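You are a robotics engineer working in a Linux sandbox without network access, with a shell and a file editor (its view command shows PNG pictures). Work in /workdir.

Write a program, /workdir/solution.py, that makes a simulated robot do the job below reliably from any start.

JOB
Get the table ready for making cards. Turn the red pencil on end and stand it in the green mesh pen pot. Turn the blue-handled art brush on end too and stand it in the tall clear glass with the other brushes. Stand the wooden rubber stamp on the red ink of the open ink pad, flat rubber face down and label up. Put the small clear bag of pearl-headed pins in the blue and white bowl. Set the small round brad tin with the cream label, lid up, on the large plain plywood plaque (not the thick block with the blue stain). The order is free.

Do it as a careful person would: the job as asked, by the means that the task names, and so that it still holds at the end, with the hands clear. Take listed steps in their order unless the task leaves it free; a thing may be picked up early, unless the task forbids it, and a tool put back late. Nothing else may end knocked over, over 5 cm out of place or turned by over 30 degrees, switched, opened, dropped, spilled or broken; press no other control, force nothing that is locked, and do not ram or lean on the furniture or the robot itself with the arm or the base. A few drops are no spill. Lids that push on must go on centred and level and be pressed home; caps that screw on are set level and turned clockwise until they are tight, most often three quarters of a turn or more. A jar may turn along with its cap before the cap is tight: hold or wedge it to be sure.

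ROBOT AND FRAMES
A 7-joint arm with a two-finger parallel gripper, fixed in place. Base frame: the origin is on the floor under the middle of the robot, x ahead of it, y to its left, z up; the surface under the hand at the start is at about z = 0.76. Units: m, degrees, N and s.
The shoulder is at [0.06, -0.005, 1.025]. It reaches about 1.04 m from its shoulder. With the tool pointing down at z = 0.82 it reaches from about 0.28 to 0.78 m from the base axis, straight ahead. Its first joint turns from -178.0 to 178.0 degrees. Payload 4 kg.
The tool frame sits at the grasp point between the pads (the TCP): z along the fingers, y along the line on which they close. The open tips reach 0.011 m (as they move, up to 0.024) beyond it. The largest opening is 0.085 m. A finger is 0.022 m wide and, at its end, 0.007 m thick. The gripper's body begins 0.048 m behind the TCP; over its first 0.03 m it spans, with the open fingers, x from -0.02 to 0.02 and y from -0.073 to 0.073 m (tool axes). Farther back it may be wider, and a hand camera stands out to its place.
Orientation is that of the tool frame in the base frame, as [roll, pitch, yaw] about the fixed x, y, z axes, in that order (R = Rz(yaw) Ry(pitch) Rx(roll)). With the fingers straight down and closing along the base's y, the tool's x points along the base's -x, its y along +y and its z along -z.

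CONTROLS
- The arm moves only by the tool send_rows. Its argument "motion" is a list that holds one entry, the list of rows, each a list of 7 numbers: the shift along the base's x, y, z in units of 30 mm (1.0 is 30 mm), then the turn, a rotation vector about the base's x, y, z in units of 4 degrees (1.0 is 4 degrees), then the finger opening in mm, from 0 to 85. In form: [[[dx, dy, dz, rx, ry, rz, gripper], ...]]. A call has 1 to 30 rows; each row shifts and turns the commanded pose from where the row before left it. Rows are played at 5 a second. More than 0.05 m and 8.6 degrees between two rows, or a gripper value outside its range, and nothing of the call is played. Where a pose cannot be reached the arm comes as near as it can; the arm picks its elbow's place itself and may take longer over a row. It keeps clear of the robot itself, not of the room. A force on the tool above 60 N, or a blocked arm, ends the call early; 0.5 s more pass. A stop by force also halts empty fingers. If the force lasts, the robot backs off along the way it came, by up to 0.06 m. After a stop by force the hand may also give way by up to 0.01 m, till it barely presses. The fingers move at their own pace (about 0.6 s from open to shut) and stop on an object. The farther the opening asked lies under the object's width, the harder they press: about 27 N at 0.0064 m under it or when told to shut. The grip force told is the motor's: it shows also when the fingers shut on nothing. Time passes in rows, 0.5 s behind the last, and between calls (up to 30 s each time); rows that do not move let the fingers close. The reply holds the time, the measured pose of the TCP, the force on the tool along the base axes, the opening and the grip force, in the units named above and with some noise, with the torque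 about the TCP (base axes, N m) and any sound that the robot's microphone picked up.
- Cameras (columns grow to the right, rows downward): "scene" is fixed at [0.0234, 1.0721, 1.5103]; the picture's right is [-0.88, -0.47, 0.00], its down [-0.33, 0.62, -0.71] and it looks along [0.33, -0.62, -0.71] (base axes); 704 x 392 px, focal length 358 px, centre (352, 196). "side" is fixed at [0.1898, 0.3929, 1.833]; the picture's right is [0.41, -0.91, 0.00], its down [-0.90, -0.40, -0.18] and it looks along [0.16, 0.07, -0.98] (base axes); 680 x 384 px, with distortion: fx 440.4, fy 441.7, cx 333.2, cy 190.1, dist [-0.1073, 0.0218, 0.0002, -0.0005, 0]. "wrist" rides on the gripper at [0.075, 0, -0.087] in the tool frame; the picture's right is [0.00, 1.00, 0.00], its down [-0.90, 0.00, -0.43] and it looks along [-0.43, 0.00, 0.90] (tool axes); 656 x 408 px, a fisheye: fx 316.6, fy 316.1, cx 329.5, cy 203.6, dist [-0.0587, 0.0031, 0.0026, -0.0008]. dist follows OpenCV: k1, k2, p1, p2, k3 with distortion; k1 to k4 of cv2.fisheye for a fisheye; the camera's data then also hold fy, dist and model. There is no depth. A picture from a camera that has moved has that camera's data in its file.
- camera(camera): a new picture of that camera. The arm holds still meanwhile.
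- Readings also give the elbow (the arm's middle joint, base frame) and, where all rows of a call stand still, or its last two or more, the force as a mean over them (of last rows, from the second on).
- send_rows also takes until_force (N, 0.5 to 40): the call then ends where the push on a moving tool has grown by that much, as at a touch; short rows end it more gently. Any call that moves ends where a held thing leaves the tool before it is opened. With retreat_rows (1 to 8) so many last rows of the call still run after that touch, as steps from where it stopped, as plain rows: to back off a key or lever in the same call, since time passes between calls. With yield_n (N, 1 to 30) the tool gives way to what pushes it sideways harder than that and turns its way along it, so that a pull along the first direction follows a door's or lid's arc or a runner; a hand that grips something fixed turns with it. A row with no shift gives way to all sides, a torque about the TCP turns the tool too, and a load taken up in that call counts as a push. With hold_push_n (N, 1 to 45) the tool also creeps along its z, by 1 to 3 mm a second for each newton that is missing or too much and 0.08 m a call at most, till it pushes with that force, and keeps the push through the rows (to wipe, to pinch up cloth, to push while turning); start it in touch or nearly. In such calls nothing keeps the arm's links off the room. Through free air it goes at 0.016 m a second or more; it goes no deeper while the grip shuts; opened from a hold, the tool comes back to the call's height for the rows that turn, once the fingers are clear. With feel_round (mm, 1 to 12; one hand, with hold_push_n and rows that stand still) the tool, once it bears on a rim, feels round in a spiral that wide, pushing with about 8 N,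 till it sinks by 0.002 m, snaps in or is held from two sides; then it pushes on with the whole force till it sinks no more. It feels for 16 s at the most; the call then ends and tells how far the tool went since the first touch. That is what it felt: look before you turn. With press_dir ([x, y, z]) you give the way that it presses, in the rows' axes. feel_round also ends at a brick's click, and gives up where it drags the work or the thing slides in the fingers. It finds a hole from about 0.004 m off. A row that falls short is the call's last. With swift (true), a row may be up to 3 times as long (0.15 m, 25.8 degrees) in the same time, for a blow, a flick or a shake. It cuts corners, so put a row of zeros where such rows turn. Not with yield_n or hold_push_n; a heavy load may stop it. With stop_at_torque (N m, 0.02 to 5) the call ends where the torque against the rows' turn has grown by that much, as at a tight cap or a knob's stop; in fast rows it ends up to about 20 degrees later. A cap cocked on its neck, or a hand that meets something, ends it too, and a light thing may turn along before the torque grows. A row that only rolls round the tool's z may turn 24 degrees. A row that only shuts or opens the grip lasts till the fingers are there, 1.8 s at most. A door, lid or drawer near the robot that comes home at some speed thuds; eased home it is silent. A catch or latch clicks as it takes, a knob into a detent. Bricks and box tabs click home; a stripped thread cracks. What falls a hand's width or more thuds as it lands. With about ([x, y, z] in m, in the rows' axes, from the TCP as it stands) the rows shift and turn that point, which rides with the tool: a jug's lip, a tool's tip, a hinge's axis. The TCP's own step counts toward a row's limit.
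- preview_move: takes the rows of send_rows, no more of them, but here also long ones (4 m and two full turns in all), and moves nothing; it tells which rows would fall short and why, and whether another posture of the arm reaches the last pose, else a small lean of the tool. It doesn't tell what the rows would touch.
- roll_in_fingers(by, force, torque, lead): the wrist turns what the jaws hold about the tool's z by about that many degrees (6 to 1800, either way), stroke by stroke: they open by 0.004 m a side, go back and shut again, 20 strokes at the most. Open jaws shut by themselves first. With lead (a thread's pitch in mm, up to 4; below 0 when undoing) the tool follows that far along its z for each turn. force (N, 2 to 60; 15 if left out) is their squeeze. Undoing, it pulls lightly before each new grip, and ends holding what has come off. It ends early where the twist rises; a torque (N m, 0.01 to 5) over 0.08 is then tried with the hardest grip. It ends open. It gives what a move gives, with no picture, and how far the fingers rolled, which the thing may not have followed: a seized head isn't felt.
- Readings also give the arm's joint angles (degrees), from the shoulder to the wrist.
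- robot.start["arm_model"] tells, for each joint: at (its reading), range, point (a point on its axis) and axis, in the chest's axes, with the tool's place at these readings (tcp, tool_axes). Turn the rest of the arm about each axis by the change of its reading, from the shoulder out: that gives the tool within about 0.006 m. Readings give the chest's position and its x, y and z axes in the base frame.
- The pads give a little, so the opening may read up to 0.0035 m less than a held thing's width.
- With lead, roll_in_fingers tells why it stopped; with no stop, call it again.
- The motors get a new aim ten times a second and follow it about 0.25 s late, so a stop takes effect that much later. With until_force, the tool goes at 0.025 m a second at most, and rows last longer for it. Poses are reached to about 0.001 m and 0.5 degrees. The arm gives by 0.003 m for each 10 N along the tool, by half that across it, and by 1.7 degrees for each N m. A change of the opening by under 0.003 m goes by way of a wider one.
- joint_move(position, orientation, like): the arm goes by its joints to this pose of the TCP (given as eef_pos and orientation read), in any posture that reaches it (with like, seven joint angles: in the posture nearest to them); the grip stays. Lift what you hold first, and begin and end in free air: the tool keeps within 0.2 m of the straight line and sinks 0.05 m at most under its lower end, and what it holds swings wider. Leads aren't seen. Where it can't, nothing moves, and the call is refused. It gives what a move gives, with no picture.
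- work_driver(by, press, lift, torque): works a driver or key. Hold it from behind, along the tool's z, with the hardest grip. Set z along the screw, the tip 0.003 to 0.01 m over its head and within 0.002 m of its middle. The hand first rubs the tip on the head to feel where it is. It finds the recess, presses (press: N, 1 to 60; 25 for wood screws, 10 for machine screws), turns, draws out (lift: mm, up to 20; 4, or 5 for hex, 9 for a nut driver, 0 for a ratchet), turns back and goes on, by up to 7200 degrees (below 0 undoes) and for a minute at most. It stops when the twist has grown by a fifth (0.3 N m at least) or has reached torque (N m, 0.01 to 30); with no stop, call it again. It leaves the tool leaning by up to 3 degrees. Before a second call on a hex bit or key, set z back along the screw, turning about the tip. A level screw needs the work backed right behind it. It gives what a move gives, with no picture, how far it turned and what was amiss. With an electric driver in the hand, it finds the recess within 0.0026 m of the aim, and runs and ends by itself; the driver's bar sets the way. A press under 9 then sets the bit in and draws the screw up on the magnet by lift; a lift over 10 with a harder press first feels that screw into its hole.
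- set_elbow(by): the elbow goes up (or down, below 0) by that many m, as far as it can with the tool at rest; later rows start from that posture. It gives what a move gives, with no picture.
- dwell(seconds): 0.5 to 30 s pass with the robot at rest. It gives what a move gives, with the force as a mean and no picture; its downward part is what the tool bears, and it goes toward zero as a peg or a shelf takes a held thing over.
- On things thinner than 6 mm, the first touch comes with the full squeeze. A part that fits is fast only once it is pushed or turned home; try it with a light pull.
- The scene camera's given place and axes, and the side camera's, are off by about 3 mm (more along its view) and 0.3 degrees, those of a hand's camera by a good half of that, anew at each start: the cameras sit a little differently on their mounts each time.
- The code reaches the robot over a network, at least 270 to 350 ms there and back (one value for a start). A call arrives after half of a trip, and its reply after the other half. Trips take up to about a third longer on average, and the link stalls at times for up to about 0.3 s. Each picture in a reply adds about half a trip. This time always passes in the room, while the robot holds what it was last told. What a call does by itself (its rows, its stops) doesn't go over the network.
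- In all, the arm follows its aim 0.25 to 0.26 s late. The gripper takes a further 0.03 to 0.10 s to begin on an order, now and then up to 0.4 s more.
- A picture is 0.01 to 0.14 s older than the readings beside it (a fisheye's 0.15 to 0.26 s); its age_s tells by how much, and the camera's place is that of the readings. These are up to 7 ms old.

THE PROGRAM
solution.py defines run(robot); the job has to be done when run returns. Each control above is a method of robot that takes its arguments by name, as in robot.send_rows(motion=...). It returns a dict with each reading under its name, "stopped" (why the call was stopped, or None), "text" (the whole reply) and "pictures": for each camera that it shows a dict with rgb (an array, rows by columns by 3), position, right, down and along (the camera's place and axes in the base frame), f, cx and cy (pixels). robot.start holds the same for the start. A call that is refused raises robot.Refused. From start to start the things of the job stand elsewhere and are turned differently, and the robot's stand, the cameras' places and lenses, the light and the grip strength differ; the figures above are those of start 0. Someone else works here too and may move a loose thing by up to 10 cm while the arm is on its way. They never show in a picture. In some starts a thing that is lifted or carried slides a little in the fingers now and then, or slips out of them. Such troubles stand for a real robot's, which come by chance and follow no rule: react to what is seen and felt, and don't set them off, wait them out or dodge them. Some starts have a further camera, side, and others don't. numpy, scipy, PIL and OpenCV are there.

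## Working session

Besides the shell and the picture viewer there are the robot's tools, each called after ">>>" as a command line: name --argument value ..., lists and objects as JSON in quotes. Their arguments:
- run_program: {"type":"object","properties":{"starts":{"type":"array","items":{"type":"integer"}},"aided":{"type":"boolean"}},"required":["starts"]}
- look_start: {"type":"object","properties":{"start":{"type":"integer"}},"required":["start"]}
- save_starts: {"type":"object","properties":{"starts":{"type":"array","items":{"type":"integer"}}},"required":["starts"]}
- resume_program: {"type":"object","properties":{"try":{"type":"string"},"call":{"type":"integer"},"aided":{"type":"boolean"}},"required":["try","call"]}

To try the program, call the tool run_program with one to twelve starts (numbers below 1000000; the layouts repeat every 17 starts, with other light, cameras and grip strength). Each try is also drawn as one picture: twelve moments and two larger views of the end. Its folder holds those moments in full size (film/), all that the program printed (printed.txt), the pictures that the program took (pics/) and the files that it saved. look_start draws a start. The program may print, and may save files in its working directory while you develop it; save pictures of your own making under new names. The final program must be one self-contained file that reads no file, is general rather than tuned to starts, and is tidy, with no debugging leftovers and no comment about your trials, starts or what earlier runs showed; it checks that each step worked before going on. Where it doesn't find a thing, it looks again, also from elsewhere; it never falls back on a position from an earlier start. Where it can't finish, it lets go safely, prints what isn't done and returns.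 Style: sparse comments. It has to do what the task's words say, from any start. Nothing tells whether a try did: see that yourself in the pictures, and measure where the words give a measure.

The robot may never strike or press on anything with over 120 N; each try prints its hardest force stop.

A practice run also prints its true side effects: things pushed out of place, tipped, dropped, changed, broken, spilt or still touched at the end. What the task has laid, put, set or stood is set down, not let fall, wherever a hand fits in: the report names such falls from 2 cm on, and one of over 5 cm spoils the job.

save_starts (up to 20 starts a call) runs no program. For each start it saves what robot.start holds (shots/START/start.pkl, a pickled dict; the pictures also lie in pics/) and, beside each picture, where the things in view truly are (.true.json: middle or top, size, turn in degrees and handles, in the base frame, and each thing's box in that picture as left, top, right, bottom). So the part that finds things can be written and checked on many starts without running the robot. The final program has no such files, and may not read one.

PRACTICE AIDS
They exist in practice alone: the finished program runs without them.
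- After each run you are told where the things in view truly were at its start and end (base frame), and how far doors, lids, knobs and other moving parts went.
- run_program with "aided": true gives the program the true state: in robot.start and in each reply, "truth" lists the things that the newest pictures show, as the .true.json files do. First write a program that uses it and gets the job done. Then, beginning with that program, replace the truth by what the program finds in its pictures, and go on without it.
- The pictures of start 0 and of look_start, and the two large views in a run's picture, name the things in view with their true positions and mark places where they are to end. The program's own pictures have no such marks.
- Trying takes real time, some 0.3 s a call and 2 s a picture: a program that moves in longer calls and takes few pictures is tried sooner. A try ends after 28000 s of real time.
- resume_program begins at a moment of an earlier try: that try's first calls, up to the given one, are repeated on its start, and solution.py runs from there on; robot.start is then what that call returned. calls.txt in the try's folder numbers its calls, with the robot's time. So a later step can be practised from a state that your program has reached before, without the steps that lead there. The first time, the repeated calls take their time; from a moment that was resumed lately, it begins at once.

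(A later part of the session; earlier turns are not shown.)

```bash
cd /workdir; cat src/a_geometry.py
```

```text
"""Gets the table ready for making cards: stamp, tin, bag, brush and pencil go to their places.

A pose of the tool is [x, y, z, head, tilt, side]: head is the bearing of the hand camera, tilt
leans the fingers toward that bearing, side leans them across it (metres and degrees).
"""
from collections import Counter
from contextlib import suppress
from copy import copy
from dataclasses import dataclass, field, replace
from functools import lru_cache
from itertools import cycle, islice, product

import cv2
import numpy as np
from scipy.spatial import cKDTree
from scipy.spatial.transform import Rotation

TABLE = 0.76
UP = np.array([0.0, 0.0, 1.0])
SHOULDER = np.array([0.06, 0.0, 1.025])
CAMERA = np.array([0.075, 0.0, -0.087])
OPEN = 0.085
MARGIN = 0.008


class Trouble(Exception):
    """A step did not work; the thing is looked for again and the step is tried anew."""


class FellShort(Trouble):
    """The arm's joints did not allow a move."""


class NoWay(Trouble):
    """No free way was found for a move."""


# ---------------------------------------------------------------- geometry

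def wrap(angle, period=360.0):
    return (angle + period / 2) % period - period / 2


def bearing(v):
    v = np.asarray(v)
    return np.degrees(np.arctan2(v[..., 1], v[..., 0]))


def outward(p):
    return bearing(np.asarray(p)[..., :2] - SHOULDER[:2])


def level(angle):
    a = np.radians(angle)
    return np.stack([np.cos(a), np.sin(a), np.zeros_like(a)], -1)


def unit(v):
    return v / np.linalg.norm(v, axis=-1, keepdims=True)


def spin(angle):
    return Rotation.from_euler("z", angle, degrees=True).as_matrix()


def axes(pose):
    pose = np.asarray(pose, float)
    euler = np.stack([pose[..., 5] + 180, -pose[..., 4], pose[..., 3]], -1).reshape(-1, 3)
    return Rotation.from_euler("xyz", euler, degrees=True).as_matrix().reshape(pose.shape[:-1] + (3, 3))


def pose_of(position, matrix):
    roll, pitch, yaw = Rotation.from_matrix(matrix).as_euler("xyz", degrees=True).T
    return np.concatenate([position, np.stack([yaw, -pitch, wrap(roll - 180)], -1)], -1)


def pose_with(local, place, head, tilt, side=0.0):
    """The pose that brings the point `local` of the tool frame to `place`."""
    pose = np.array([0, 0, 0, head, tilt, side], float)
    pose[:3] = place - axes(pose) @ local
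    return pose


def shifted(pose, by):
    return np.asarray(pose) + np.r_[by, 0, 0, 0]


def to_base(pose, local):
    pose = np.asarray(pose)
    return pose[..., None, :3] + local @ np.swapaxes(axes(pose), -1, -2)


def to_tool(pose, points):
    return (points - pose[:3]) @ axes(pose)


def ring(radius, z, count=None):
    count = count or max(8, int(radius * 1300))
    return radius * level(np.arange(count) * 360 / count) + z * UP


def line(a, b, step=0.005):
    return np.linspace(a, b, int(np.linalg.norm(np.subtract(b, a)) / step) + 2)


def sheet(length, width, z, step=0.005):
    x, y = np.meshgrid(line(-length / 2, length / 2, step), line(-width / 2, width / 2, step))
    return np.column_stack([x.ravel(), y.ravel(), np.full(x.size, z)])


def sampled(waypoints, step=0.04, turn=7.5):
    """Poses along straight legs between the waypoints, without the first one."""
    out = []
    for a, b in zip(waypoints[:-1], waypoints[1:]):
        n = int(np.ceil(max(np.linalg.norm(b[:3] - a[:3]) / step, np.linalg.norm(b[3:] - a[3:]) / turn, 1e-6)))
        out += list(np.linspace(a, b, n + 1)[1:])
    return np.array(out)


# ---------------------------------------------------------------- the arm and the hand

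class Arm:
    """Kinematics of the arm, for many postures at once."""

    def __init__(self, start):
        model = start["arm_model"]
        chest, chest_axes = np.array(start["chest position"]), np.array(start["chest axes"])
        self.home = np.radians(model["at"])
        self.low, self.high = np.radians(model["range"]).T
        self.points = chest + np.array(model["point"]) @ chest_axes
        self.axes = unit(np.array(model["axis"]) @ chest_axes)
        self.tcp = chest + np.array(model["tcp"]) @ chest_axes
        self.tool = Rotation.from_euler("xyz", start["orientation"], degrees=True).as_matrix()

    def forward(self, q):
        turn, shift = np.tile(np.eye(3), (len(q), 1, 1)), np.zeros((len(q), 3))
        points, directions = [], []
        for i, (point, axis) in enumerate(zip(self.points, self.axes)):
            points.append(turn @ point + shift)
            directions.append(turn @ axis)
            turn = turn @ Rotation.from_rotvec(np.outer(q[:, i] - self.home[i], axis)).as_matrix()
            shift = points[-1] - turn @ point
        return turn @ self.tcp + shift, turn @ self.tool, np.stack(points, 1), np.stack(directions, 1)

    def guess(self, poses, flip):
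        """An elbow-up posture; `flip` chooses between the two ways that the wrist can bend."""
        upper, fore, hand = 0.421, 0.314, 0.31
        goal = axes(poses)
        wrist = poses[:, :3] - hand * goal[:, :, 2] - SHOULDER
        span = np.clip(np.linalg.norm(wrist, axis=1), 0.25, upper + fore - 0.005)
        q = np.zeros((len(poses), 7))
        q[:, 0] = np.arctan2(wrist[:, 1], wrist[:, 0])
        q[:, 3] = np.arccos((span ** 2 - upper ** 2 - fore ** 2) / (2 * upper * fore))
        q[:, 1] = (np.arctan2(np.hypot(wrist[:, 0], wrist[:, 1]), wrist[:, 2])
                   - np.arctan2(fore * np.sin(q[:, 3]), upper + fore * np.cos(q[:, 3])))
        _, straight, _, directions = self.forward(q)
        roll, bend = directions[:, 4], directions[:, 5]
        basis = np.stack([np.cross(bend, roll), bend, roll], -1)
        rest = np.swapaxes(basis, 1, 2) @ goal @ np.swapaxes(straight, 1, 2) @ basis
        sign = -1 if flip else 1
        q[:, 4] = np.arctan2(sign * rest[:, 1, 2], sign * rest[:, 0, 2])
        q[:, 5] = sign * np.arccos(np.clip(rest[:, 2, 2], -1, 1))
        q[:, 6] = np.arctan2(sign * rest[:, 2, 1], -sign * rest[:, 2, 0])
        return q

    def room(self, q):
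        """How many degrees each posture is from the nearest joint limit, or from a nearly stretched elbow."""
        return np.minimum(np.degrees(np.minimum(q - self.low, self.high - q)).min(-1), np.degrees(q[..., 3]) - 14)

    def solve(self, poses, q, rounds=25):
        """Returns postures near q and their room to the joint limits (degrees; below 0 if unreached)."""
        goal = axes(poses)
        ease = np.radians([25, 25, 25, 20, 25, 20, 25])
        q = np.clip(q, self.low, self.high)
        for i in range(rounds + 1):
            position, matrix, points, directions = self.forward(q)
            error = np.hstack([poses[:, :3] - position,
                               0.3 * Rotation.from_matrix(goal @ np.swapaxes(matrix, 1, 2)).as_rotvec()])
            if i == rounds:
                break
            jac = np.concatenate([np.cross(directions, position[:, None] - points), 0.3 * directions], 2)
            pull = np.maximum(self.low + ease - q, 0) - np.maximum(q - self.high + ease, 0)
            pull[:, 2] -= 0.1 * q[:, 2]
            pull *= 0.4 * (i < rounds - 3)
            left = error - np.einsum("nij,ni->nj", jac, pull)
            damped = np.swapaxes(jac, 1, 2) @ jac + 3e-4 * np.eye(6)
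            step = pull + (jac @ np.linalg.solve(damped, left[..., None]))[..., 0]
            q = np.clip(q + np.clip(step, -0.3, 0.3), self.low, self.high)
        return q, np.where(np.linalg.norm(error, axis=1) < 0.003, self.room(q), -1.0)

    def follow(self, stages, flip):
        """For each chain of poses: the postures at its two ends, and the least room along it."""
        first, room = self.solve(stages[0], self.guess(stages[0], flip))
        last = first
        for poses in stages[1:]:
            last, more = self.solve(poses, last, 12)
            room = np.minimum(room, more)
        return first, last, np.minimum(room, 25 - 0.02 * np.degrees(np.abs(first[:, 4])))

    def postures(self, stages):
        """As follow, with the wrist bent the way that leaves more room."""
        one, other = self.follow(stages, False), self.follow(stages, True)
        better = other[2] > one[2]
        return [np.where(better, b.T, a.T).T for a, b in zip(one, other)]

    def room_along(self, q, routes):
        """The least room to the joint limits along each route, starting from the posture q."""
        paths = [sampled(route, 0.01, 2.0) for route in routes]
        stages = np.stack([path[np.linspace(0, len(path) - 1, 36).astype(int)] for path in paths], 1)
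        q, least = np.tile(q, (len(routes), 1)), np.inf
        for poses in stages[1:]:
            q, room = self.solve(poses, q, 7)
            least = np.minimum(least, room)
        return least

    def forearm(self, q):
        points = self.forward(q)[2]
        return points[:, None, 5] + np.linspace(0, 1, 8)[:, None] * (points[:, None, 3] - points[:, None, 5])


def tip_reach(width):
    """How far the finger tips stand beyond the TCP."""
    return np.sqrt(0.0575 ** 2 - (0.037 - (OPEN - width) / 2) ** 2) - 0.033


@lru_cache(maxsize=64)
def hand_balls(width):
    """The hand as balls [x, y, z, radius] in the tool frame."""
    tip, half, shut = tip_reach(width), width / 2, 1 - width / OPEN
    knuckle = np.array([0.062 - 0.007 * shut, -0.087 + 0.024 * shut])
    joint = np.array([half + 0.0255, tip - 0.051])
    pivot = np.array([half + 0.0075, tip - 0.0445])
    pad = np.array([half + 0.0037, tip - 0.0037])
    parts = [(pad, pad - [0, 0.032], (-0.0073, 0, 0.0073), 0.0039),
             (pad + [0.006, -0.018], joint, (-0.007, 0, 0.007), 0.007),
             (joint, knuckle, (-0.007, 0.007), 0.008),
             (knuckle, (0.03, -0.083), (-0.007, 0.007), 0.009),
             (pivot, (0.013, -0.077), (-0.013, 0, 0.013), 0.007)]
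    balls = [[x, s * y, z, r] for a, b, xs, r in parts for y, z in line(a, b, 1.5 * r) for x in xs for s in (-1, 1)]
    balls += [[x, y, -0.085, 0.022] for x in (-0.012, 0.012) for y in (-0.022, 0, 0.022)]
    balls += [[0, 0, -0.115, 0.043]] + [[0, 0, z, 0.048] for z in np.arange(-0.15, -0.32, -0.032)]
    balls += [[0.083, 0, -0.104, 0.03], [0.05, 0, -0.12, 0.02]]
    balls += [[0.06, y, -0.155, 0.022] for y in (-0.03, 0, 0.03)]
    return np.array(balls)


class Obstacles:
    """Things to keep clear of; those that tip easily get a margin."""

    def __init__(self, things, margin=MARGIN):
        groups = {}
        for thing in things:
            groups.setdefault(margin * (thing.name in ("glass", "pot")), []).append(thing.points())
        self.trees = {margin: cKDTree(np.vstack(points)) for margin, points in groups.items()}

    def gaps(self, points):
        gaps = np.full(points.shape[:-1], 0.13)
        for margin, tree in self.trees.items():
            gaps = np.minimum(gaps, tree.query(points, distance_upper_bound=0.14)[0] - margin)
        return gaps


def clearance(poses, balls, obstacles):
    """The least gap between the balls and the obstacles at each pose, up to 0.08 m."""
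    return np.minimum((obstacles.gaps(to_base(poses, balls[:, :3])) - balls[:, 3]).min(-1), 0.08)


def lowest(poses, balls):
    return (to_base(poses, balls[:, :3])[..., 2] - balls[:, 3]).min(-1)


class Room:
    """Finds ways for the hand, with what it holds, between the things on the table."""

    def __init__(self, balls, obstacles, far):
        self.balls, self.obstacles, self.far = balls, obstacles, far

    def crowding(self, waypoints, least, floor):
        """How closely a way passes by things; None if it is under `floor` or nearer than `least` (at start, at end)."""
        poses = sampled(waypoints, 0.025, 8.0)
        if lowest(poses, self.balls).min() < floor:
            return None
        gaps = clearance(poses, self.balls, self.obstacles)
        return np.maximum(0.055 - gaps, 0).sum() if (gaps >= np.linspace(*least, len(gaps) + 1)[1:]).all() else None

    def gate(self, pose, height, inward):
        """The pose raised to a height and drawn toward the robot, if the way there is free."""
        gate = shifted(pose, max(0, height - pose[2]) * UP - inward * level(outward(pose)))
        gap = clearance(pose[None], self.balls, self.obstacles)[0]
        least = min(0.02, gap - 0.002) if inward else min(0.003, gap - 0.006)
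        return None if self.crowding([pose, gate], (least, least), 0) is None else gate

    def routes(self, start, goal):
        """Free ways of straight legs, the shortest first; some turn the hand on the spot, near the robot."""
        ends = np.array([start, goal])
        turn = goal[3] - start[3]
        rounds = [0, -np.copysign(360, turn)][:1 + (abs(turn) > 20)]
        least = np.minimum(0.024, clearance(ends, self.balls, self.obstacles)) - 0.004
        floor = min(TABLE + 0.035, lowest(ends, self.balls).min()) - 0.004
        crowding = self.crowding(ends, least, floor)
        found = [] if crowding is None else [(len(sampled(ends)) + 40 * crowding, list(ends))]
        across = level(bearing(goal - start) + 90)
        radius = np.linalg.norm(ends[:, :2] - SHOULDER[:2], axis=1).mean()
        for lift, inward in product((0, 0.04, 0.08, 0.13, 0.19, 0.26), (0, 0.1)):
            height = max(start[2], goal[2]) + lift
            leave, arrive = self.gate(start, height, inward), self.gate(goal, height, inward)
            if leave is None or arrive is None:
                continue
            for more in rounds:
                extra = np.array([0, 0, 0, more, 0, 0])
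                middle = (leave + arrive + extra) / 2
                vias = [[np.r_[(SHOULDER + (radius - inward) * level(outward(middle)) + bow * across)[:2], middle[2:]]]
                        for bow in (0, -0.1, 0.1)]
                if abs(turn + more) > 60 and not inward:
                    spots = [(SHOULDER + 0.42 * level(outward(end)))[:2] for end in ends]
                    vias += [[np.r_[spot, leave[2:]], np.r_[spot, arrive[2:]] + extra] for spot in spots]
                for via in vias:
                    route = [start, leave, *via, arrive + extra, goal + extra]
                    crowding = self.crowding(route[1:-1], (0.02, 0.02), TABLE + 0.03)
                    if crowding is not None:
                        found.append((len(sampled(route)) + 40 * crowding, route))
        return [route for _, route in sorted(found, key=lambda item: item[0])]

    def steps(self, arm, start, q):
        """Small free moves that leave the joints more room, the best first."""
        least = min(0.02, clearance(start[None], self.balls, self.obstacles)[0]) - 0.002
        floor = min(TABLE + 0.03, lowest(start, self.balls)) - 0.002
        goals = np.array([start + np.r_[rise * UP - inward * level(outward(start)), head, tilt, 0] for
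                          rise, inward, head, tilt in product((0, 0.05), (0, 0.06), (-30, 0, 30), (-15, 0, 15))])
        rooms = arm.solve(goals, np.tile(q, (len(goals), 1)))[1]
        return [goals[i] for i in np.argsort(-rooms) if rooms[i] > arm.room(q) + 2
                and self.crowding([start, goals[i]], (least, least), floor) is not None]

    def gates(self, arm, pose, q):
        """Poses high over the given one from which the arm reaches it in a straight line, with their postures."""
        poses = [self.gate(pose, height, inward) for height in (1.0, 1.08, 1.16, 1.24) for inward in (0, 0.1, 0.2)]
        poses = np.unique([p for p in poses if p is not None] + [pose], axis=0)
        postures, fits = np.tile(q, (len(poses), 1)), True
        for part in (0.25, 0.5, 0.75, 1.0):
            postures, room = arm.solve(pose + part * (poses - pose), postures, 10)
            fits = fits & (room > 2)
        fits |= (poses == pose).all(1)
        return list(zip(poses[fits], postures[fits]))

    def legs(self, arm, corners):
        """Cuts a way through the postures into nearly straight joint moves; None unless it is high and free."""
        legs = []
        for a, b in zip(corners[:-1], corners[1:]):
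            postures = np.linspace(a, b, 31)
            poses = pose_of(*arm.forward(postures)[:2])
            x, _, z = to_base(poses, self.balls[:, :3]).T
            if (lowest(poses, self.balls).min() < TABLE + 0.14 or x[z < 1.25].max(initial=0) > self.far + 0.08
                    or poses[:, 0].min() < 0.1 or poses[:, 2].max() > 1.45
                    or clearance(poses, self.balls, self.obstacles).min() < 0.055):
                return None
            for count in (1, 2, 3, 5, 6):
                parts = [poses[i:i + 30 // count + 1, :3] for i in range(0, 30, 30 // count)]
                if all(cKDTree(line(p[0], p[-1])).query(p)[0].max() < 0.16
                       and p[:, 2].min() > min(p[0, 2], p[-1, 2]) - 0.035 for p in parts):
                    break
            legs += list(zip(poses, postures))[30 // count::30 // count]
        return legs

    def swings(self, arm, start, q, goal, then):
        """Free ways that change the arm's posture high over the table: where to leave, and the joint moves."""
        chains = [arm.follow([np.array([p]) for p in (goal, *then)], flip) for flip in (False, True)]
        enough = np.clip(max(room[0] for _, _, room in chains), 0, 10)
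        arrivals = [gate for first, _, room in chains if room[0] >= enough for gate in self.gates(arm, goal, first[0])]
        pairs = sorted(product(self.gates(arm, start, q), arrivals),
                       key=lambda pair: np.abs(pair[0][1] - pair[1][1]).max()
                       + 3 * np.linalg.norm(pair[0][0] - start) + 3 * np.linalg.norm(pair[1][0] - goal))
        for straighten, ((leave, first), (_, last)) in product((False, True), pairs):
            folded = np.radians([np.clip(outward(leave), 0, 40), -15, 0, 125])
            between = [np.r_[folded, p[4], np.copysign(0.2, p[5]), p[6]] for p in (first, last)] if straighten else []
            legs = self.legs(arm, [first, *between, last])
            if legs:
                yield leave, legs
```

```bash
cd /workdir; for s in 324 325; do echo == $s; cat runs/024_start$s/dev.txt | cut -c1-330 | tail -n +88 | grep -v "feel:" | head -50; done; cat runs/024_start324/calls.txt | tail -70 | cut -c1-160
```

```text
== 324
[46]      standing brush 0.68 [[0.01, 0.016, 0.013], [-0.022, 0.022, 0.236]]
[47]      refresh pencil ([0.25, 0.32, 0.76, 160.734], 1.0, 1.0, 2.7, 2.4)
[47]    grip pencil [  0.188   0.342   0.786 340.734  48.      0.   ] 2.45 363.0
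[48]      refresh pencil ([0.253, 0.318, 0.76, 160.934], 1.0, 1.0, 2.59, 3.6)
[49]      refresh pencil ([0.251, 0.319, 0.76, 163.199], 1.0, 1.0, 2.43, 1.4)
[50]      refresh pencil ([0.252, 0.318, 0.76, 163.399], 1.0, 1.0, 2.37, 1.2)
[50]      width pencil 0.0072 [ 0.8  0.3 -0.9] tilt 48.0
[50] !!! DBG 19 [   0.419    0.351    1.047 -144.501  -42.      -0.   ] [   0.408    0.34     1.046 -144.2    -42.      -0.1  ] [ -67.  -10. -104.  119.  -21.   18. -168.] ["rm can: row 19 (row 19: the arm would meet the robot's body; short by 0.017 m and 0.0 degrees)"]
[50]    way [   0.471    0.396    0.916 -120.501  -36.289   -0.   ] 0.13 [-115.   -9. -136.  115.  -57.   36. -102.]
[51]      pencil slide 0.003 0.0 2.85 2.24
[51]      refresh pot ([0.463, 0.379, 0.76, 0.0], 1.0, 0.89, 1.17, 4.0)
[52]      pencil slide 0.003 0.0 2.85 2.32
[52]      refresh pot ([0.463, 0.379, 0.76, 0.0], 1.0, 0.56, 1.68, 0.4)
[53]      pencil slide 0.003 0.0 2.85 2.15
[53]      refresh pot ([0.463, 0.379, 0.76, 0.0], 1.0, 0.61, 1.68, 0.0)
[54]      refresh pot ([0.462, 0.378, 0.76, 0.0], 1.0, 0.92, 1.2, 1.2)
[54]      landed pencil -0.0032414445362832778
[55]      refresh pot ([0.464, 0.38, 0.76, 0.0], 1.0, 0.91, 0.95, 2.3)
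[56]      refresh pot ([0.464, 0.383, 0.76, 0.0], 1.0, 1.0, 1.4, 2.7)
[56]      standing pencil 0.78 [[0.014, 0.02, 0.004], [0.021, 0.038, 0.175]]
[57]      refresh pot ([0.464, 0.383, 0.76, 0.0], 1.0, 1.0, 1.44, 0.1)
[57]      standing pencil 0.72 [[0.02, 0.026, 0.004], [0.016, 0.033, 0.176]]
[58]      refresh glass ([0.531, 0.155, 0.76, 0.0], 1.0, 1.0, 0.49, 0.0)
[58]      standing brush 0.73 [[0.01, 0.016, 0.013], [-0.018, 0.027, 0.236]]
[59]      refresh bowl ([0.406, 0.78, 0.76, 0.0], 1.0, 1.0, 0.64, 0.0)
[59]      filled 0.48
[60]      refresh plaque ([0.212, 0.427, 0.76, 86.808], 1.0, 0.72, 0.79, 0.2)
[60]      refresh tin ([0.212, 0.427, 0.769, 0.0], 1.0, 1.0, 0.62, 0.1)
[60]      offsets tin [0.0363 0.0361]
[61]      refresh pad ([0.764, 0.323, 0.76, 301.684], 1.0, 1.0, 1.56, 0.0)
[61]      refresh stamp ([0.764, 0.323, 0.774, -57.545], 1.0, 1.0, 1.69, 0.0)
[61]      offsets stamp [0.032  0.0169]
[61] !!! All five things are in their places.
== 325
[49]      refresh pencil ([0.295, 0.395, 0.76, 331.534], 1.0, 1.0, 2.82, 0.9)
[49]    grip pencil [  0.238   0.426   0.786 331.534  48.      0.   ] 0.08 322.4
[50]      refresh pencil ([0.297, 0.395, 0.76, 331.534], 1.0, 1.0, 2.69, 1.5)
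[51]      refresh pencil ([0.296, 0.394, 0.76, 331.534], 1.0, 1.0, 2.66, 0.4)
[52]      refresh pencil ([0.296, 0.395, 0.76, 331.534], 1.0, 1.0, 2.61, 0.3)
[52]      width pencil 0.0077 [ 1.  -0.2  0.1] tilt 48.2
[52]    way [   0.46     0.4      0.916 -142.75   -36.089   -0.3  ] 0.08 [ -70.  -12. -108.  117.  -27.   19. -162.]
[53]      pencil slide -0.003 0.0 2.72 2.37
[53]      refresh pot ([0.446, 0.389, 0.76, 0.0], 1.0, 0.89, 1.22, 2.8)
[53] !!! DBG 3 [   0.435    0.38     1.047 -142.75   -41.8     -0.3  ] [   0.408    0.358    1.046 -142.7    -41.5     -0.5  ] [ -71.  -12. -108.  116.  -27.   20. -162.] ["rm can: row 1 (row 1: the arm would meet the robot's body; short by 0.01 m and 0.0 degrees)"]
[53] !!! DBG 4 [   0.435    0.38     1.047 -142.75   -41.8     -0.3  ] [   0.407    0.358    1.046 -142.7    -41.5     -0.5  ] [ -71.  -12. -108.  116.  -27.   20. -162.] ["rm can: row 2 (row 2: the arm would meet the robot's body; short by 0.011 m and 0.0 degrees)"]
[53] !!! pencil: the arm fell short
[54]      refresh pot ([0.449, 0.391, 0.76, 0.0], 1.0, 0.81, 1.54, 3.4)
[54]    way [   0.461    0.4      0.916 -142.824  -36.089   -0.3  ] 0.08 [ -97.   -6. -141.  117.    6.   17.  167.]
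[55]      pencil slide -0.001 -0.5 2.74 2.46
[55]      refresh pot ([0.447, 0.389, 0.76, 0.0], 1.0, 0.89, 1.22, 3.2)
[56]      pencil slide -0.003 0.5 2.54 2.23
[56]      refresh pot ([0.447, 0.39, 0.76, 0.0], 1.0, 0.52, 1.83, 0.7)
[57]      pencil slide -0.002 0.0 2.5 2.18
[57]      refresh pot ([0.447, 0.39, 0.76, 0.0], 1.0, 0.58, 1.8, 0.8)
[58]      refresh pot ([0.447, 0.39, 0.76, 0.0], 1.0, 0.92, 1.17, 0.5)
[58]      landed pencil -0.001541745811584061
[59]      refresh pot ([0.449, 0.391, 0.76, 0.0], 1.0, 0.89, 1.03, 2.1)
[60]      refresh pot ([0.448, 0.392, 0.76, 0.0], 1.0, 1.0, 1.44, 0.8)
[60]      standing pencil 0.52 [[0.026, 0.014, 0.004], [0.028, 0.021, 0.176]]
[61]      refresh pot ([0.448, 0.392, 0.76, 0.0], 1.0, 1.0, 1.41, 0.3)
[61]      standing pencil 0.5 [[0.026, 0.014, 0.004], [0.028, 0.021, 0.176]]
[62]      refresh glass ([0.537, 0.112, 0.76, 0.0], 1.0, 1.0, 0.52, 0.6)
[62]      standing brush 0.2 [[0.016, -0.008, 0.013], [-0.03, -0.03, 0.232]]
[63]      refresh bowl ([0.38, 0.772, 0.76, 0.0], 1.0, 1.0, 0.5, 0.8)
[63]      filled 0.37
[64]      refresh plaque ([0.37, 0.539, 0.76, 86.173], 1.0, 0.72, 0.69, 0.4)
[64]      refresh tin ([0.368, 0.54, 0.769, 19.09], 1.0, 1.0, 0.63, 0.4)
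[64]      offsets tin [0.0368 0.0373]
[65]      refresh pad ([0.614, 0.295, 0.76, 224.898], 1.0, 1.0, 1.58, 0.6)
[65]      refresh stamp ([0.613, 0.296, 0.774, -134.434], 1.0, 1.0, 1.68, 0.6)
[65]      offsets stamp [0.0317 0.0178]
[65] !!! All five things are in their places.
168 330.2 s camera
169 331.7 s send_rows
170 337.6 s send_rows
171 338.0 s camera
172 343.5 s send_rows
173 346.2 s send_rows
174 346.6 s camera
175 349.3 s send_rows
176 351.9 s send_rows
177 352.6 s preview_move
178 357.7 s send_rows
179 359.3 s send_rows
180 359.7 s camera
181 360.7 s preview_move
182 363.0 s send_rows
183 363.4 s camera
184 364.9 s preview_move
185 369.6 s send_rows
186 370.0 s camera
187 371.9 s send_rows
188 374.9 s send_rows
189 375.4 s camera
190 377.9 s send_rows
191 380.4 s send_rows
192 381.6 s send_rows
193 382.0 s camera
194 384.7 s send_rows
195 386.3 s send_rows
196 387.8 s send_rows
197 388.7 s preview_move
198 394.5 s send_rows
199 399.7 s send_rows
200 400.3 s preview_move
201 400.7 s preview_move
202 401.0 s preview_move
203 401.8 s preview_move
204 404.7 s send_rows
205 405.0 s camera
206 407.4 s send_rows
207 407.7 s camera
208 410.3 s send_rows
209 410.7 s camera
210 412.7 s send_rows
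211 417.2 s send_rows
212 417.5 s camera
213 422.7 s send_rows
214 425.6 s send_rows
215 426.0 s camera
216 428.4 s send_rows
217 430.6 s send_rows
218 431.5 s preview_move
219 437.4 s send_rows
220 438.8 s send_rows
221 439.3 s camera
222 440.9 s preview_move
223 442.1 s send_rows
224 442.4 s camera
225 444.2 s preview_move
226 446.4 s send_rows
227 446.8 s camera
228 447.7 s preview_move
229 452.0 s send_rows
230 452.4 s camera
231 453.4 s preview_move
232 458.9 s send_rows
233 459.3 s camera
234 460.7 s preview_move
235 464.7 s send_rows
236 465.1 s camera
237 467.9 s send_rows
```

```bash
cd /workdir; cat src/c_eyes.py
```

```text
# ---------------------------------------------------------------- what the things look like

def frame(x, y, z, step=0.008):
    corners = np.array([[x, y, z], [-x, y, z], [-x, -y, z], [x, -y, z], [x, y, z]])
    return np.vstack([line(a, b, step)[:-1] for a, b in zip(corners[:-1], corners[1:])])


def strip(start, end, ys=(0,), step=0.008):
    return np.vstack([line([start, y, 0.004], [end, y, 0.004], step) for y in ys])


def rings(radii, z, count=32):
    return np.vstack([ring(radius, z, count) for radius in radii])


def beads(form, *which):
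    return np.vstack([tumbled(PEARLS[i], form) + ring(0.003, 0, 5) for i in which])


def bag_cues(form):
    reds, gold, greys, blues = (beads(form, *which) for which in ((1, 2), (0,), (3, 4, 5), (6, 7, 8)))
    return [("spot", rings((0.012, 0.024), 0.008, 7), 0.12, 0.2), ("red", reds, 0.1, 0.3), ("wood", gold, 0.3, 0.65),
            ("spot", greys, 0.25, 0.5), ("spot", blues, 0.25, 0.45), ("red", greys, 0.2, 0.08),
            ("wood", greys, 0.3, 0.1), ("spot", ring(0.05, 0.004), 0.35, 0.18)]


def bag_edges(form):
    return [("spot", beads(form, *range(9)), ring(0.046, 0.004)), ("red", beads(form, 1, 2), beads(form, 0)),
            ("wood", beads(form, 0), beads(form, 1, 3))]


PEARLS = np.array([[0.1, -9.2, 5.3], [-13, -8.1, 5.2], [-25.1, 14.8, 12.9], [11.6, -12.3, 5.3], [23.1, -16.9, 4.9],
                   [27.6, -4.1, 5.4], [-23, 24.8, 29.6], [-7.2, 25.1, 31.4], [-16.1, 24.2, 14.2]]) / 1000

# The turns to try, and the cues (map, points, poor mean, good mean). The first cue holds at any turn
# and only narrows the search.
TURNS = {"stamp": range(0, 180, 10), "stamp on its side": range(0, 360, 10), "stamp on its back": range(0, 180, 10),
         "pad": range(0, 360, 8), "plaque": range(0, 180, 8), "brush": range(0, 360, 2), "pencil": range(0, 360, 3),
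         **dict.fromkeys(BAG_LIES, range(0, 360, 8))}
CROSSING = np.vstack([ring(0.002, 0.004, 4), ring(0.014, 0.004, 20)])
FLANK = sheet(0.056, 0.016, 0.032) - [0, 0.002, 0]
RUBBER = line([-0.027, 0.012, 0.03], [0.027, 0.012, 0.03], 0.003)
CUES = {
    "stamp": [("wood", ring(0.011, 0.028, 8), 0.3, 0.5),
              ("spot", sheet(0.036, 0.008, 0.028, 0.004), 0.2, 0.45),
              ("wood", frame(0.028, 0.013, 0.028), 0.5, 0.75),
              ("wood", frame(0.044, 0.029, 0.028), 0.55, 0.3),
              ("spot", frame(0.0235, 0.0105, 0.028, 0.004), 0.5, 0.3)],
    "stamp on its side": [("wood", ring(0.007, 0.032, 8), 0.3, 0.5),
                          ("wood", FLANK, 0.6, 0.85),
                          ("red", RUBBER, 0.15, 0.45),
                          ("wood", frame(0.044, 0.027, 0.032), 0.55, 0.3),
                          ("line", FLANK, 0.15, 0.06)],
    "stamp on its back": [("red", ring(0.01, 0.028, 8), 0.3, 0.5),
                          ("red", sheet(0.05, 0.02, 0.028, 0.01), 0.5, 0.8),
                          ("red", frame(0.036, 0.021, 0.028), 0.3, 0.1),
                          ("wood", frame(0.0305, 0.0155, 0.0235), 0.15, 0.4)],
    "pad": [("red", ring(0.026, 0.014, 12), 0.1, 0.2),
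            ("red", frame(0.045, 0.026, 0.014, 0.02), 0.45, 0.7),
            ("dark", sheet(0.08, 0.04, 0.005, 0.04) + [0, 0.072, 0], 0.05, 0.3),
            ("red", frame(0.06, 0.041, 0.014), 0.4, 0.15),
            ("dark", frame(0.052, 0.033, 0.014), 0.25, 0.5)],
    "plaque": [("wood", rings((0.038, 0.052), 0.009, 8), 0.15, 0.25),
               ("wood", frame(0.055, 0.035, 0.009, 0.02), 0.45, 0.7),
               ("wood", frame(0.067, 0.047, 0.009), 0.3, 0.1),
               ("line", frame(0.052, 0.033, 0.009), 0.16, 0.08)],
    "tin": [("label", ring(0.019, 0.022, 8), 0.15, 0.3),
            ("label", rings((0.012, 0.02, 0.026), 0.022, 12), 0.25, 0.55),
            ("wood", ring(0.02, 0.022, 16), 0.4, 0.1),
            ("line", ring(0.02, 0.022), 0.07, 0.03),
            ("print", rings((0.003, 0.008, 0.013), 0.022, 12), 0.04, 0.11),
            ("red", rings((0.003, 0.01), 0.022, 8), 0.25, 0.1),
            ("spot", ring(0.0315, 0.022), 0.04, 0.14)],
    **{form: bag_cues(form) for form in BAG_LIES},
    "bowl": [("rim", ring(0.064, 0.06, 16), 0.1, 0.2),
             ("rim", ring(0.064, 0.06, 64), 0.14, 0.28),
             ("rim", rings((0.04, 0.05, 0.057), 0.06), 0.1, 0.04),
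             ("dark", ring(0.055, 0.06), 0.6, 0.3)],
    "pot": [("green", ring(0.039, 0.098, 12), 0.2, 0.3),
            ("green", ring(0.039, 0.098, 48), 0.22, 0.42),
            ("green", ring(0.047, 0.098), 0.55, 0.35),
            ("green", rings((0.015, 0.03), 0.006, 12), 0.3, 0.6)],
    "glass": [("line", ring(0.0313, 0.15, 16), 0.15, 0.3),
              ("line", ring(0.0313, 0.15, 64), 0.25, 0.48),
              ("line", rings((0.026, 0.037), 0.15), 0.36, 0.22),
              ("green", ring(0.0313, 0.15), 0.25, 0.1),
              ("red", np.vstack([rings((0.008, 0.016, 0.022), z, 16) for z in (0.08, 0.11, 0.14)]), -0.06, 0.06)],
    "brush": [("blue", CROSSING, 0.06, 0.12),
              ("blue", strip(-0.03, 0.048, (-0.002, 0.002), 0.015), 0.3, 0.55),
              ("blue", strip(-0.104, -0.035, (-0.0015, 0, 0.0015), 0.015), 0.05, 0.25),
              ("blue", strip(-0.1, 0.05, (-0.011, 0.011)), 0.3, 0.12),
              ("blue", strip(0.06, 0.11), 0.4, 0.15),
              ("wood", strip(0.088, 0.102, step=0.003), 0.05, 0.35)],
    "pencil": [("red", CROSSING, 0.06, 0.12),
               ("red", strip(-0.058, 0.068, (-0.002, 0.002), 0.02), 0.3, 0.5),
               ("red", strip(0.005, 0.068, (-0.003, 0, 0.003), 0.015), 0.08, 0.25),
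               ("red", strip(-0.058, -0.005, (-0.003, 0, 0.003), 0.015), 0.08, 0.25),
               ("red", strip(-0.06, 0.07, (-0.01, 0.01)), 0.3, 0.12),
               ("red", strip(0.082, 0.1, step=0.003), 0.2, 0.06),
               ("red", strip(-0.073, -0.067, step=0.002), 0.4, 0.15),
               ("red", strip(-0.084, -0.079, step=0.002), 0.03, 0.2),
               ("red", strip(-0.11, -0.094, step=0.003), 0.3, 0.1)]}

# Edges (map, points on the thing, points just off it) give the exact place.
EDGES = {
    "stamp": [("wood", frame(0.03, 0.015, 0.028, 0.003), frame(0.0325, 0.0175, 0.028, 0.003)),
              ("spot", frame(0.0185, 0.0045, 0.028, 0.001), frame(0.0225, 0.008, 0.028, 0.001))],
    "stamp on its side": [("wood", frame(0.03, 0.0108, 0.032, 0.003) - [0, 0.0022, 0],
                           frame(0.0325, 0.0133, 0.032, 0.003) - [0, 0.0022, 0]),
                          ("red", RUBBER, RUBBER - [0, 0.005, 0])],
    "stamp on its back": [("red", frame(0.0278, 0.0128, 0.028, 0.003), frame(0.0305, 0.0155, 0.028, 0.003)),
                          ("wood", frame(0.0305, 0.0155, 0.0235, 0.003), frame(0.034, 0.019, 0.0235, 0.003))],
    "pad": [("red", frame(0.05, 0.031, 0.014, 0.004), frame(0.0535, 0.0345, 0.014, 0.004)),
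            ("dark", frame(0.0515, 0.0325, 0.014, 0.004), frame(0.0555, 0.0365, 0.014, 0.004))],
    "plaque": [("wood", frame(0.0588, 0.0388, 0.009, 0.004), frame(0.0615, 0.0415, 0.009, 0.004))],
    "tin": [(kind, ring(0.0267, 0.022, 64), ring(0.0295, 0.022, 64)) for kind in ("light", "cream")],
    **{form: bag_edges(form) for form in BAG_LIES},
    "bowl": [("blue line", ring(0.064, 0.06, 96), ring(0.061, 0.06, 96))],
    "pot": [("green", ring(0.039, 0.096, 64), ring(0.0425, 0.096, 64)),
            ("line", ring(0.039, 0.096, 64), rings((0.035, 0.043), 0.096))],
    "glass": [("line", ring(0.0313, 0.15, 96), rings((0.0283, 0.0343), 0.15, 48))],
    "brush": [("blue", strip(-0.105, 0.05, (-0.002, 0, 0.002), 0.004),
               strip(-0.105, 0.05, (-0.006, -0.004, 0.004, 0.006))),
              ("blue", strip(0.047, 0.052, step=0.001), strip(0.054, 0.059, step=0.001)),
              ("wood", strip(0.085, 0.09, step=0.001), strip(0.078, 0.083, step=0.001))],
    "pencil": [("red", strip(-0.06, 0.07, (-0.003, 0, 0.003), 0.004),
                strip(-0.06, 0.07, (-0.007, -0.005, 0.005, 0.007))),
               ("red", strip(-0.061, -0.056, step=0.001), strip(-0.069, -0.064, step=0.001)),
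               ("red", strip(0.066, 0.071, step=0.001), strip(0.074, 0.079, step=0.001))]}
SHARP = {"stamp": 0.7, "stamp on its side": 1.1, "stamp on its back": 1.0, "pad": 0.6, "plaque": 0.3, "tin": 0.35,
         "bowl": 0.22, "pot": 0.55, "glass": 0.3, "brush": 1.2, "pencil": 1.6, **dict.fromkeys(BAG_LIES, 1.7)}

# A rod's paint: its colour, the maps for its thin end and for its body, and where it begins and ends.
PAINT = {"brush": ("blue", "rim", "deep blue", -0.108, 0.053), "pencil": ("red", "red", "red", -0.062, 0.072)}
SEAT = {"pad": (0.05, 0.033), "plaque": (0.058, 0.038), "bowl": (0.035, 0.035)}
FOUND = 0.3


def frames_of(spots):
    """The frames of things that lie level at the spots [x, y, z, yaw]."""
    return spots[:, :3], spin(spots[:, 3])


def grid(low, high, step):
    x, y = np.meshgrid(np.arange(low[0], high[0], step), np.arange(low[1], high[1], step))
    return np.column_stack([x.ravel(), y.ravel(), np.full(x.size, TABLE), np.zeros(x.size)])


def disc(radius, step):
    points = grid((-radius, -radius), (radius + 0.001, radius + 0.001), step)[:, :3] - TABLE * UP
    return points[np.linalg.norm(points, axis=1) <= radius]


def cue_value(views, cue, frames, unseen=0.5):
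    kind, points, poor, good = cue
    mean, share = read(views, kind, points, frames)
    trust = ramp(share, 0.05, 0.3)
    return trust * (0.02 + 0.98 * ramp(mean, poor, good)) + (1 - trust) * unseen


def sharpness(views, edges, frames):
    total = 0.0
    for kind, on, off in edges:
        (inside, share), (outside, other) = read(views, kind, on, frames), read(views, kind, off, frames)
        total = total + (inside - outside) * ramp(np.minimum(share, other), 0.05, 0.15)
    return total


def fitted(views, form, start, expected=False):
    """The thing near `start`, where its edges lie best on the pictures; less is asked where it is expected."""
    spot, turn = start, np.degrees(1 / np.linalg.norm(SHAPE[form][:, :2], axis=1).max())
    moves = np.array(list(product((0, -1, 1), (0, -1, 1), (0,), (0, -turn, turn) if form in TURNS else (0,))))
    for step in (0.003, 0.0015, 0.0007, 0.0003):
        for _ in range(3):
            spots = spot + step * moves
            sharp = sharpness(views, EDGES[form], frames_of(spots))
            spot = spots[np.argmax(sharp)]
            if np.argmax(sharp) == 0:
                break
    frames = frames_of(spot[None])
    values = np.sort([cue_value(views, cue, frames)[0] for cue in CUES[form][1:]])
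    if expected and np.linalg.norm((spot - start)[:2]) < 0.006 and form.split()[0] in PLACE:
        values = values[1:]
    score = np.prod(values) * ramp(sharp.max() / SHARP[form], 0.5, 1)
    seen = read(views, *EDGES[form][0][:2], frames)[1][0]
    return Thing(form, spot[:3], spot[3], score, seen, sharp.max())


def merit(match):
    return np.sqrt(match.score * match.seen) * match.sharp / SHARP[match.form]


def search(views, form, spots, hint=None):
    """The best match for a thing that lies about one of the spots, or None; less is asked of it at the hint."""
    first, *others = CUES[form]
    turns = np.array(TURNS.get(form, [0]))
    spots = np.repeat(spots[cue_value(views, first, frames_of(spots), unseen=0.0) > 0.1], len(turns), axis=0)
    spots[:, 3], values = np.resize(turns, len(spots)), np.ones(len(spots))
    for cue in others:
        if len(spots):
            values = values * cue_value(views, cue, frames_of(spots))
            spots, values = spots[values > 0.025], values[values > 0.025]
    matches = []
    if hint is not None:
        match = fitted(views, form, hint.spot(), expected=True)
        matches.append(replace(match, score=min(1, (3 if match.apart(hint) < 0.01 else 1) * match.score)))
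    if len(spots):
        values = np.sqrt(values) * sharpness(views, EDGES[form], frames_of(spots))
    while len(spots) and len(matches) < 5:
        start = spots[np.argmax(values)]
        matches.append(fitted(views, form, start))
        apart = (np.linalg.norm(spots[:, :2] - start[:2], axis=1) > 0.012) | (np.abs(wrap(spots[:, 3] - start[3])) > 30)
        spots, values = spots[apart], values[apart]
    return max((match for match in matches if match.score > FOUND), key=merit, default=None)


def brushes_in(views, glass):
    """Points along the brushes that stand in the glass, from its foot, found by their heads of bristles."""
    spots = grid(glass.at - 0.06, glass.at + 0.06, 0.0015)
    head = line([0, 0, 0.214], [0, 0, 0.226], 0.003)
    reads = [read([view], "wood", head, frames_of(spots)) for view in views]
    values = np.min([np.where(share > 0.5, mean, 0.6) for mean, share in reads], axis=0)
    values = values * (np.sum([share > 0.5 for _, share in reads], axis=0) > 1)
    places, brushes = spots[:, :3] - glass.at, []
    while values.max() > 0.35:
        top = places[np.argmax(values)]
        group = (np.linalg.norm(places - top, axis=1) < 0.008) & (values > 0)
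        top = np.average(places[group], axis=0, weights=values[group])
        crossing = top * min(0.85, 0.027 / np.linalg.norm(top)) + 0.15 * UP
        slope = (top + 0.22 * UP - crossing) / 0.07
        brushes.append(line(crossing - 0.137 * slope, crossing + 0.09 * slope))
        values[group] = 0
    print('     heads', [b[-5].round(3).tolist() for b in brushes])  # dev
    return np.vstack(brushes + [np.zeros((0, 3))])


def standing_rod(view, name, holder):
    """How clearly a rod of the right colour stands in the holder, and points along it from the holder's foot."""
    inner, mouth = (0.02, 0.028) if holder.name == "glass" else (0.034, 0.036)
    feet, crossings = np.swapaxes(list(product(disc(inner, 0.006), disc(mouth, 0.003))), 0, 1)
    feet = feet + FLOOR[holder.name] * UP
    along = unit(crossings + HEIGHT[holder.name] * UP - feet)
    across = unit(np.cross(along, [1, 0, 0]))
    frames = holder.at + feet, np.stack([along, across, np.cross(along, across)], -1)
    start, end = (0.09, 0.16) if name == "brush" else (0.06, 0.145)
    core = line([start, 0, 0], [end, 0, 0], 0.008)
    flanks = np.vstack([core[::2] + offset for offset in np.roll(ring(0.01, 0, 6), 1, axis=1)])
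    values = sharpness([view], [(PAINT[name][0], core, flanks)], frames)
    best = np.argmax(values)
    return values[best], line(feet[best], feet[best] + LENGTH[name] * along[best])


def regripped(view, hold):
    """The hold on a rod as the picture shows it, if it has clearly slid along itself or swung between the pads."""
    _, thin, thick, start, end = PAINT[hold.name]
    paint = np.array([[start, 0, 0.005 if hold.name == "brush" else 0.008], [end, 0, 0.008]])
    thin, thick = (cv2.dilate(view.maps[kind], np.ones((1, 11))) for kind in (thin, thick))
    pixels = view.project(to_base(view.pose, hold.place(line(*paint))))
    full = np.percentile(cv2.remap(thick, pixels[None], None, cv2.INTER_LINEAR), 75)
    spread = view.of_hand(thin=thin, thick=ramp(thick, 0.55 * full, 0.8 * full + 0.01))
    steps = np.outer(np.arange(0.001, 0.012, 0.001), [1, 0, 0])
    edges = [("thin", paint[0] + steps, paint[0] - steps), ("thick", paint[1] - steps, paint[1] + steps),
             ("thick", line(*paint), np.vstack([paint[0] - 3 * steps, paint[1] + steps]))]
    body, along = hold.place(SHAPE[hold.name]), hold.matrix[:, 0]
    pivot = body[np.argmin(np.linalg.norm(body - 0.015 * UP, axis=1))]
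    slides, swings = np.array(list(product(np.linspace(-0.04, 0.04, 81), np.linspace(-30, 30, 121)))).T
    turns = Rotation.from_euler("y", swings, degrees=True).as_matrix()
    places = pivot + np.einsum("nij,nj->ni", turns, hold.at - pivot + slides[:, None] * along)
    frames = to_base(view.pose, places), axes(view.pose) @ turns @ hold.matrix
    values = sharpness([spread], edges, frames) - 8 * np.abs(slides) - 0.01 * np.abs(swings)
    best = np.argmax(values)
    print('    ', hold.name, 'slide', slides[best].round(4), swings[best], values[best].round(2), values[len(values) // 2].round(2))  # dev
    clear = values[best] > 1.5 and (abs(slides[best]) > 0.006 or abs(swings[best]) > 4.5)
    return replace(hold, at=places[best], matrix=turns[best] @ hold.matrix) if clear else hold


def finger_outline(grown):
    """Points of the tool frame along those edges of the open fingers that the camera sees against the table."""
    inner, side, tip = 0.0422 - grown, 0.0096 + grown, 0.0099 + grown
    edges = np.vstack([line([-side, inner, -0.02], [-side, inner, 0.004], 0.003),
                       line([-0.007, inner, tip], [0.008, inner, tip], 0.002),
                       line([side, 0.044, tip], [side, 0.049, tip], 0.0007)])
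    return np.vstack([edges, edges * [1, -1, 1]])


def camera_error(views):
    """How far the camera sits off its stated place (tool frame), from where it sees the open fingers."""
    view = views[0].of_hand(light=np.mean([view.maps["light"] for view in views], axis=0))
    error, moves = np.zeros(3), np.array(list(product(range(-5, 6), repeat=3)))
    for step, band in ((0.0016, 0.0016), (0.0005, 0.0005), (0.00015, 0.0005)):
        errors = error + step * moves
        frames = to_base(view.pose, -errors), np.tile(axes(view.pose), (len(errors), 1, 1))
        contrast = sharpness([view], [("light", finger_outline(band), finger_outline(-band))], frames)
        error = errors[np.argmax(contrast)]
    print('     camera', (1000 * error).round(1), contrast.max().round(2))  # dev
    return error * (contrast.max() > 0.15)


class Eyes:
    """Takes pictures with the hand camera and keeps track of where the things are."""

    def __init__(self, robot, pilot):
        self.robot, self.pilot = robot, pilot
        self.things = {}
        self.dropped = set()
        self.error = np.zeros(3)
        self.unfit = None

    def look(self):
        reply = self.robot.camera(camera="wrist")
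        dev_log(self, reply)  # dev
        return View(reply["pictures"]["wrist"], self.pilot.pose, self.pilot.width, self.error)

    def calibrate(self, views):
        self.error = camera_error(views)
        for view in views:
            view.position += axes(view.pose) @ self.error

    def seated(self, name, spots):
        """Raises the spots on the pad, on the plaque and in the bowl to the height at which a thing rests there."""
        for seat, half in SEAT.items():
            if name in PLACE and seat in self.things:
                on = (np.abs(self.things[seat].local(spots[:, :3])[:, :2]) < half).all(1)
                spots[on, 2] = TABLE + FLOOR[seat]
        return spots

    def uncovered(self, name, views):
        """The views without what is hidden by a thing that has been set on this one."""
        for load, seat in PLACE.items():
            if seat == name and load in self.things and name in self.things and self.things[load].at[2] > TABLE + 0.004:
                views = [view.behind(self.things[load].points()) for view in views]
        return views

    def keep(self, found):
        known = self.things.get(found.name)
        if known:
            period = 180 if found.form in ("stamp", "stamp on its back", "plaque") else 360
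            found.yaw = known.yaw + (found.form in TURNS) * wrap(found.yaw - known.yaw, period)
            found.contents = known.contents
        elif found.name == "glass":
            found.contents = CROWN
        self.things[found.name] = found

    def best_match(self, name, views, spots, known=None, anew=True):
        """The best match for a thing; one that has had a fall is also looked for in the other ways that it may lie."""
        views, spots = self.uncovered(name, views), self.seated(name, spots)
        forms = [known.form if known else name]
        if anew and name in self.dropped:
            forms = [form for form in SHAPE if form.startswith(name)]
        matches = [search(views, form, spots, known if known and known.form == form else None) for form in forms]
        return max(filter(None, matches), key=merit, default=None)

    def find(self, name, views, far):
        """Looks for a thing all over the table up to x = far, and tells whether it was found."""
        spots = grid((0.1, -0.5), (far, 1.0), 0.003)
        found = self.best_match(name, views, spots[np.linalg.norm(spots[:, :2] - SHOULDER[:2], axis=1) < 0.98])
        print('     find', name, found and (found.form, found.spot().round(3).tolist(), round(float(found.score), 2), round(float(found.seen), 2), round(float(found.sharp), 2)))  # dev
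        if found:
            self.keep(found)
        return found is not None

    def locate(self, name, views, anew=False):
        """The thing as the views show it near its last known place; at a new place it has to be in full sight."""
        known, reach = self.things[name], 0.22 if anew and name in self.dropped else 0.13
        found = self.best_match(name, views, grid(known.at - reach, known.at + reach, 0.003), known, anew)
        if found and (np.linalg.norm((found.at - known.at)[:2]) < 0.012 or found.score > 0.5 and found.seen > 0.7):
            return found
        return None

    def refresh(self, name, views, anew=False):
        """Notes where the thing is now; returns how far that is from its last known place, or None if unseen."""
        known, found = self.things[name], self.locate(name, views, anew)
        print('     refresh', found.form if found else name, found and (found.spot().round(3).tolist(), round(float(found.score), 2), round(float(found.seen), 2), round(float(found.sharp), 2), round(1000 * float(np.linalg.norm(found.at - known.at)), 1)))  # dev
        if found is None:
            return None
        self.keep(found)
        return found.apart(known) if found.form == known.form else np.inf

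    def tall(self, but):
        return Obstacles(thing for name, thing in self.things.items() if name != but and HEIGHT[name] > 0.05)

    def hidden(self, name, view):
        thing = self.things[name]
        return (read([view], *EDGES[thing.form][0][:2], frames_of(thing.spot()[None]))[1][0] < 0.35
                or self.tall(name).gaps(line(thing.at + 0.03 * UP, view.position)).min() < 0)

    def watch(self, view, *but):
        """Notes the other things nearby that the view shows at a new place, and tells whether there were any."""
        moved = False
        for name, known in list(self.things.items()):
            if name not in but and np.linalg.norm(known.at - view.position) < 0.5:
                found = self.locate(name, [view])
                way = found.at - known.at if found else np.zeros(3)
                if np.linalg.norm(way) > 0.03 and np.linalg.norm(np.cross(way, unit(known.at - view.position))) > 0.012:
                    print('     watch', name, known.at.round(3), found.at.round(3))  # dev
                    self.keep(found)
                    moved = True
        return moved

    def chart(self, views):
        """Notes where there is no bare table to lay a thing on, leaving aside the known things."""
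        spots = grid((0.0, -0.6), (1.1, 1.1), 0.01)
        plain, share = read(views, "plain", sheet(0.008, 0.008, 0, 0.008), frames_of(spots))
        known = cKDTree(np.vstack([thing.points()[:, :2] for thing in self.things.values()] + [SHOULDER[:2]]))
        self.unfit = cKDTree(spots[(plain * share < 0.55) & (known.query(spots[:, :2])[0] > 0.025), :2])

    def bare(self, thing):
        return self.unfit.query(thing.points()[:, :2])[0].min() > 0.015

    def shows_inside(self, name, view):
        """Whether the view shows a rod standing in its holder, or the bag lying in the bowl."""
        target = self.things[PLACE[name]]
        if name in LENGTH:
            clearness, body = standing_rod(view, name, target)
            print('     standing', name, round(float(clearness), 2), body[[0, -1]].round(3).tolist())  # dev
            if clearness > 0.15:
                self.things.pop(name, None)
                target.contents = np.vstack([target.contents, body])
            return clearness > 0.15
        filled = read([view], "spot", rings((0.006, 0.016, 0.026), 0.032), frames_of(target.spot()[None]))[0][0]
        print('     filled', round(float(filled), 2))  # dev
        return filled > 0.12

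    def rests_on(self, name):
        """Whether the stamp is wholly on the ink, or the tin well on the plaque."""
        offsets = np.abs(self.things[PLACE[name]].local(self.things[name].place(SHAPE[name]))[:, :2]).max(0)
        print('     offsets', name, offsets.round(4))  # dev
        limits = (0.05, 0.031) if name == "stamp" else (0.064, 0.048)
        return self.things[name].form == name and (offsets < limits).all()
```

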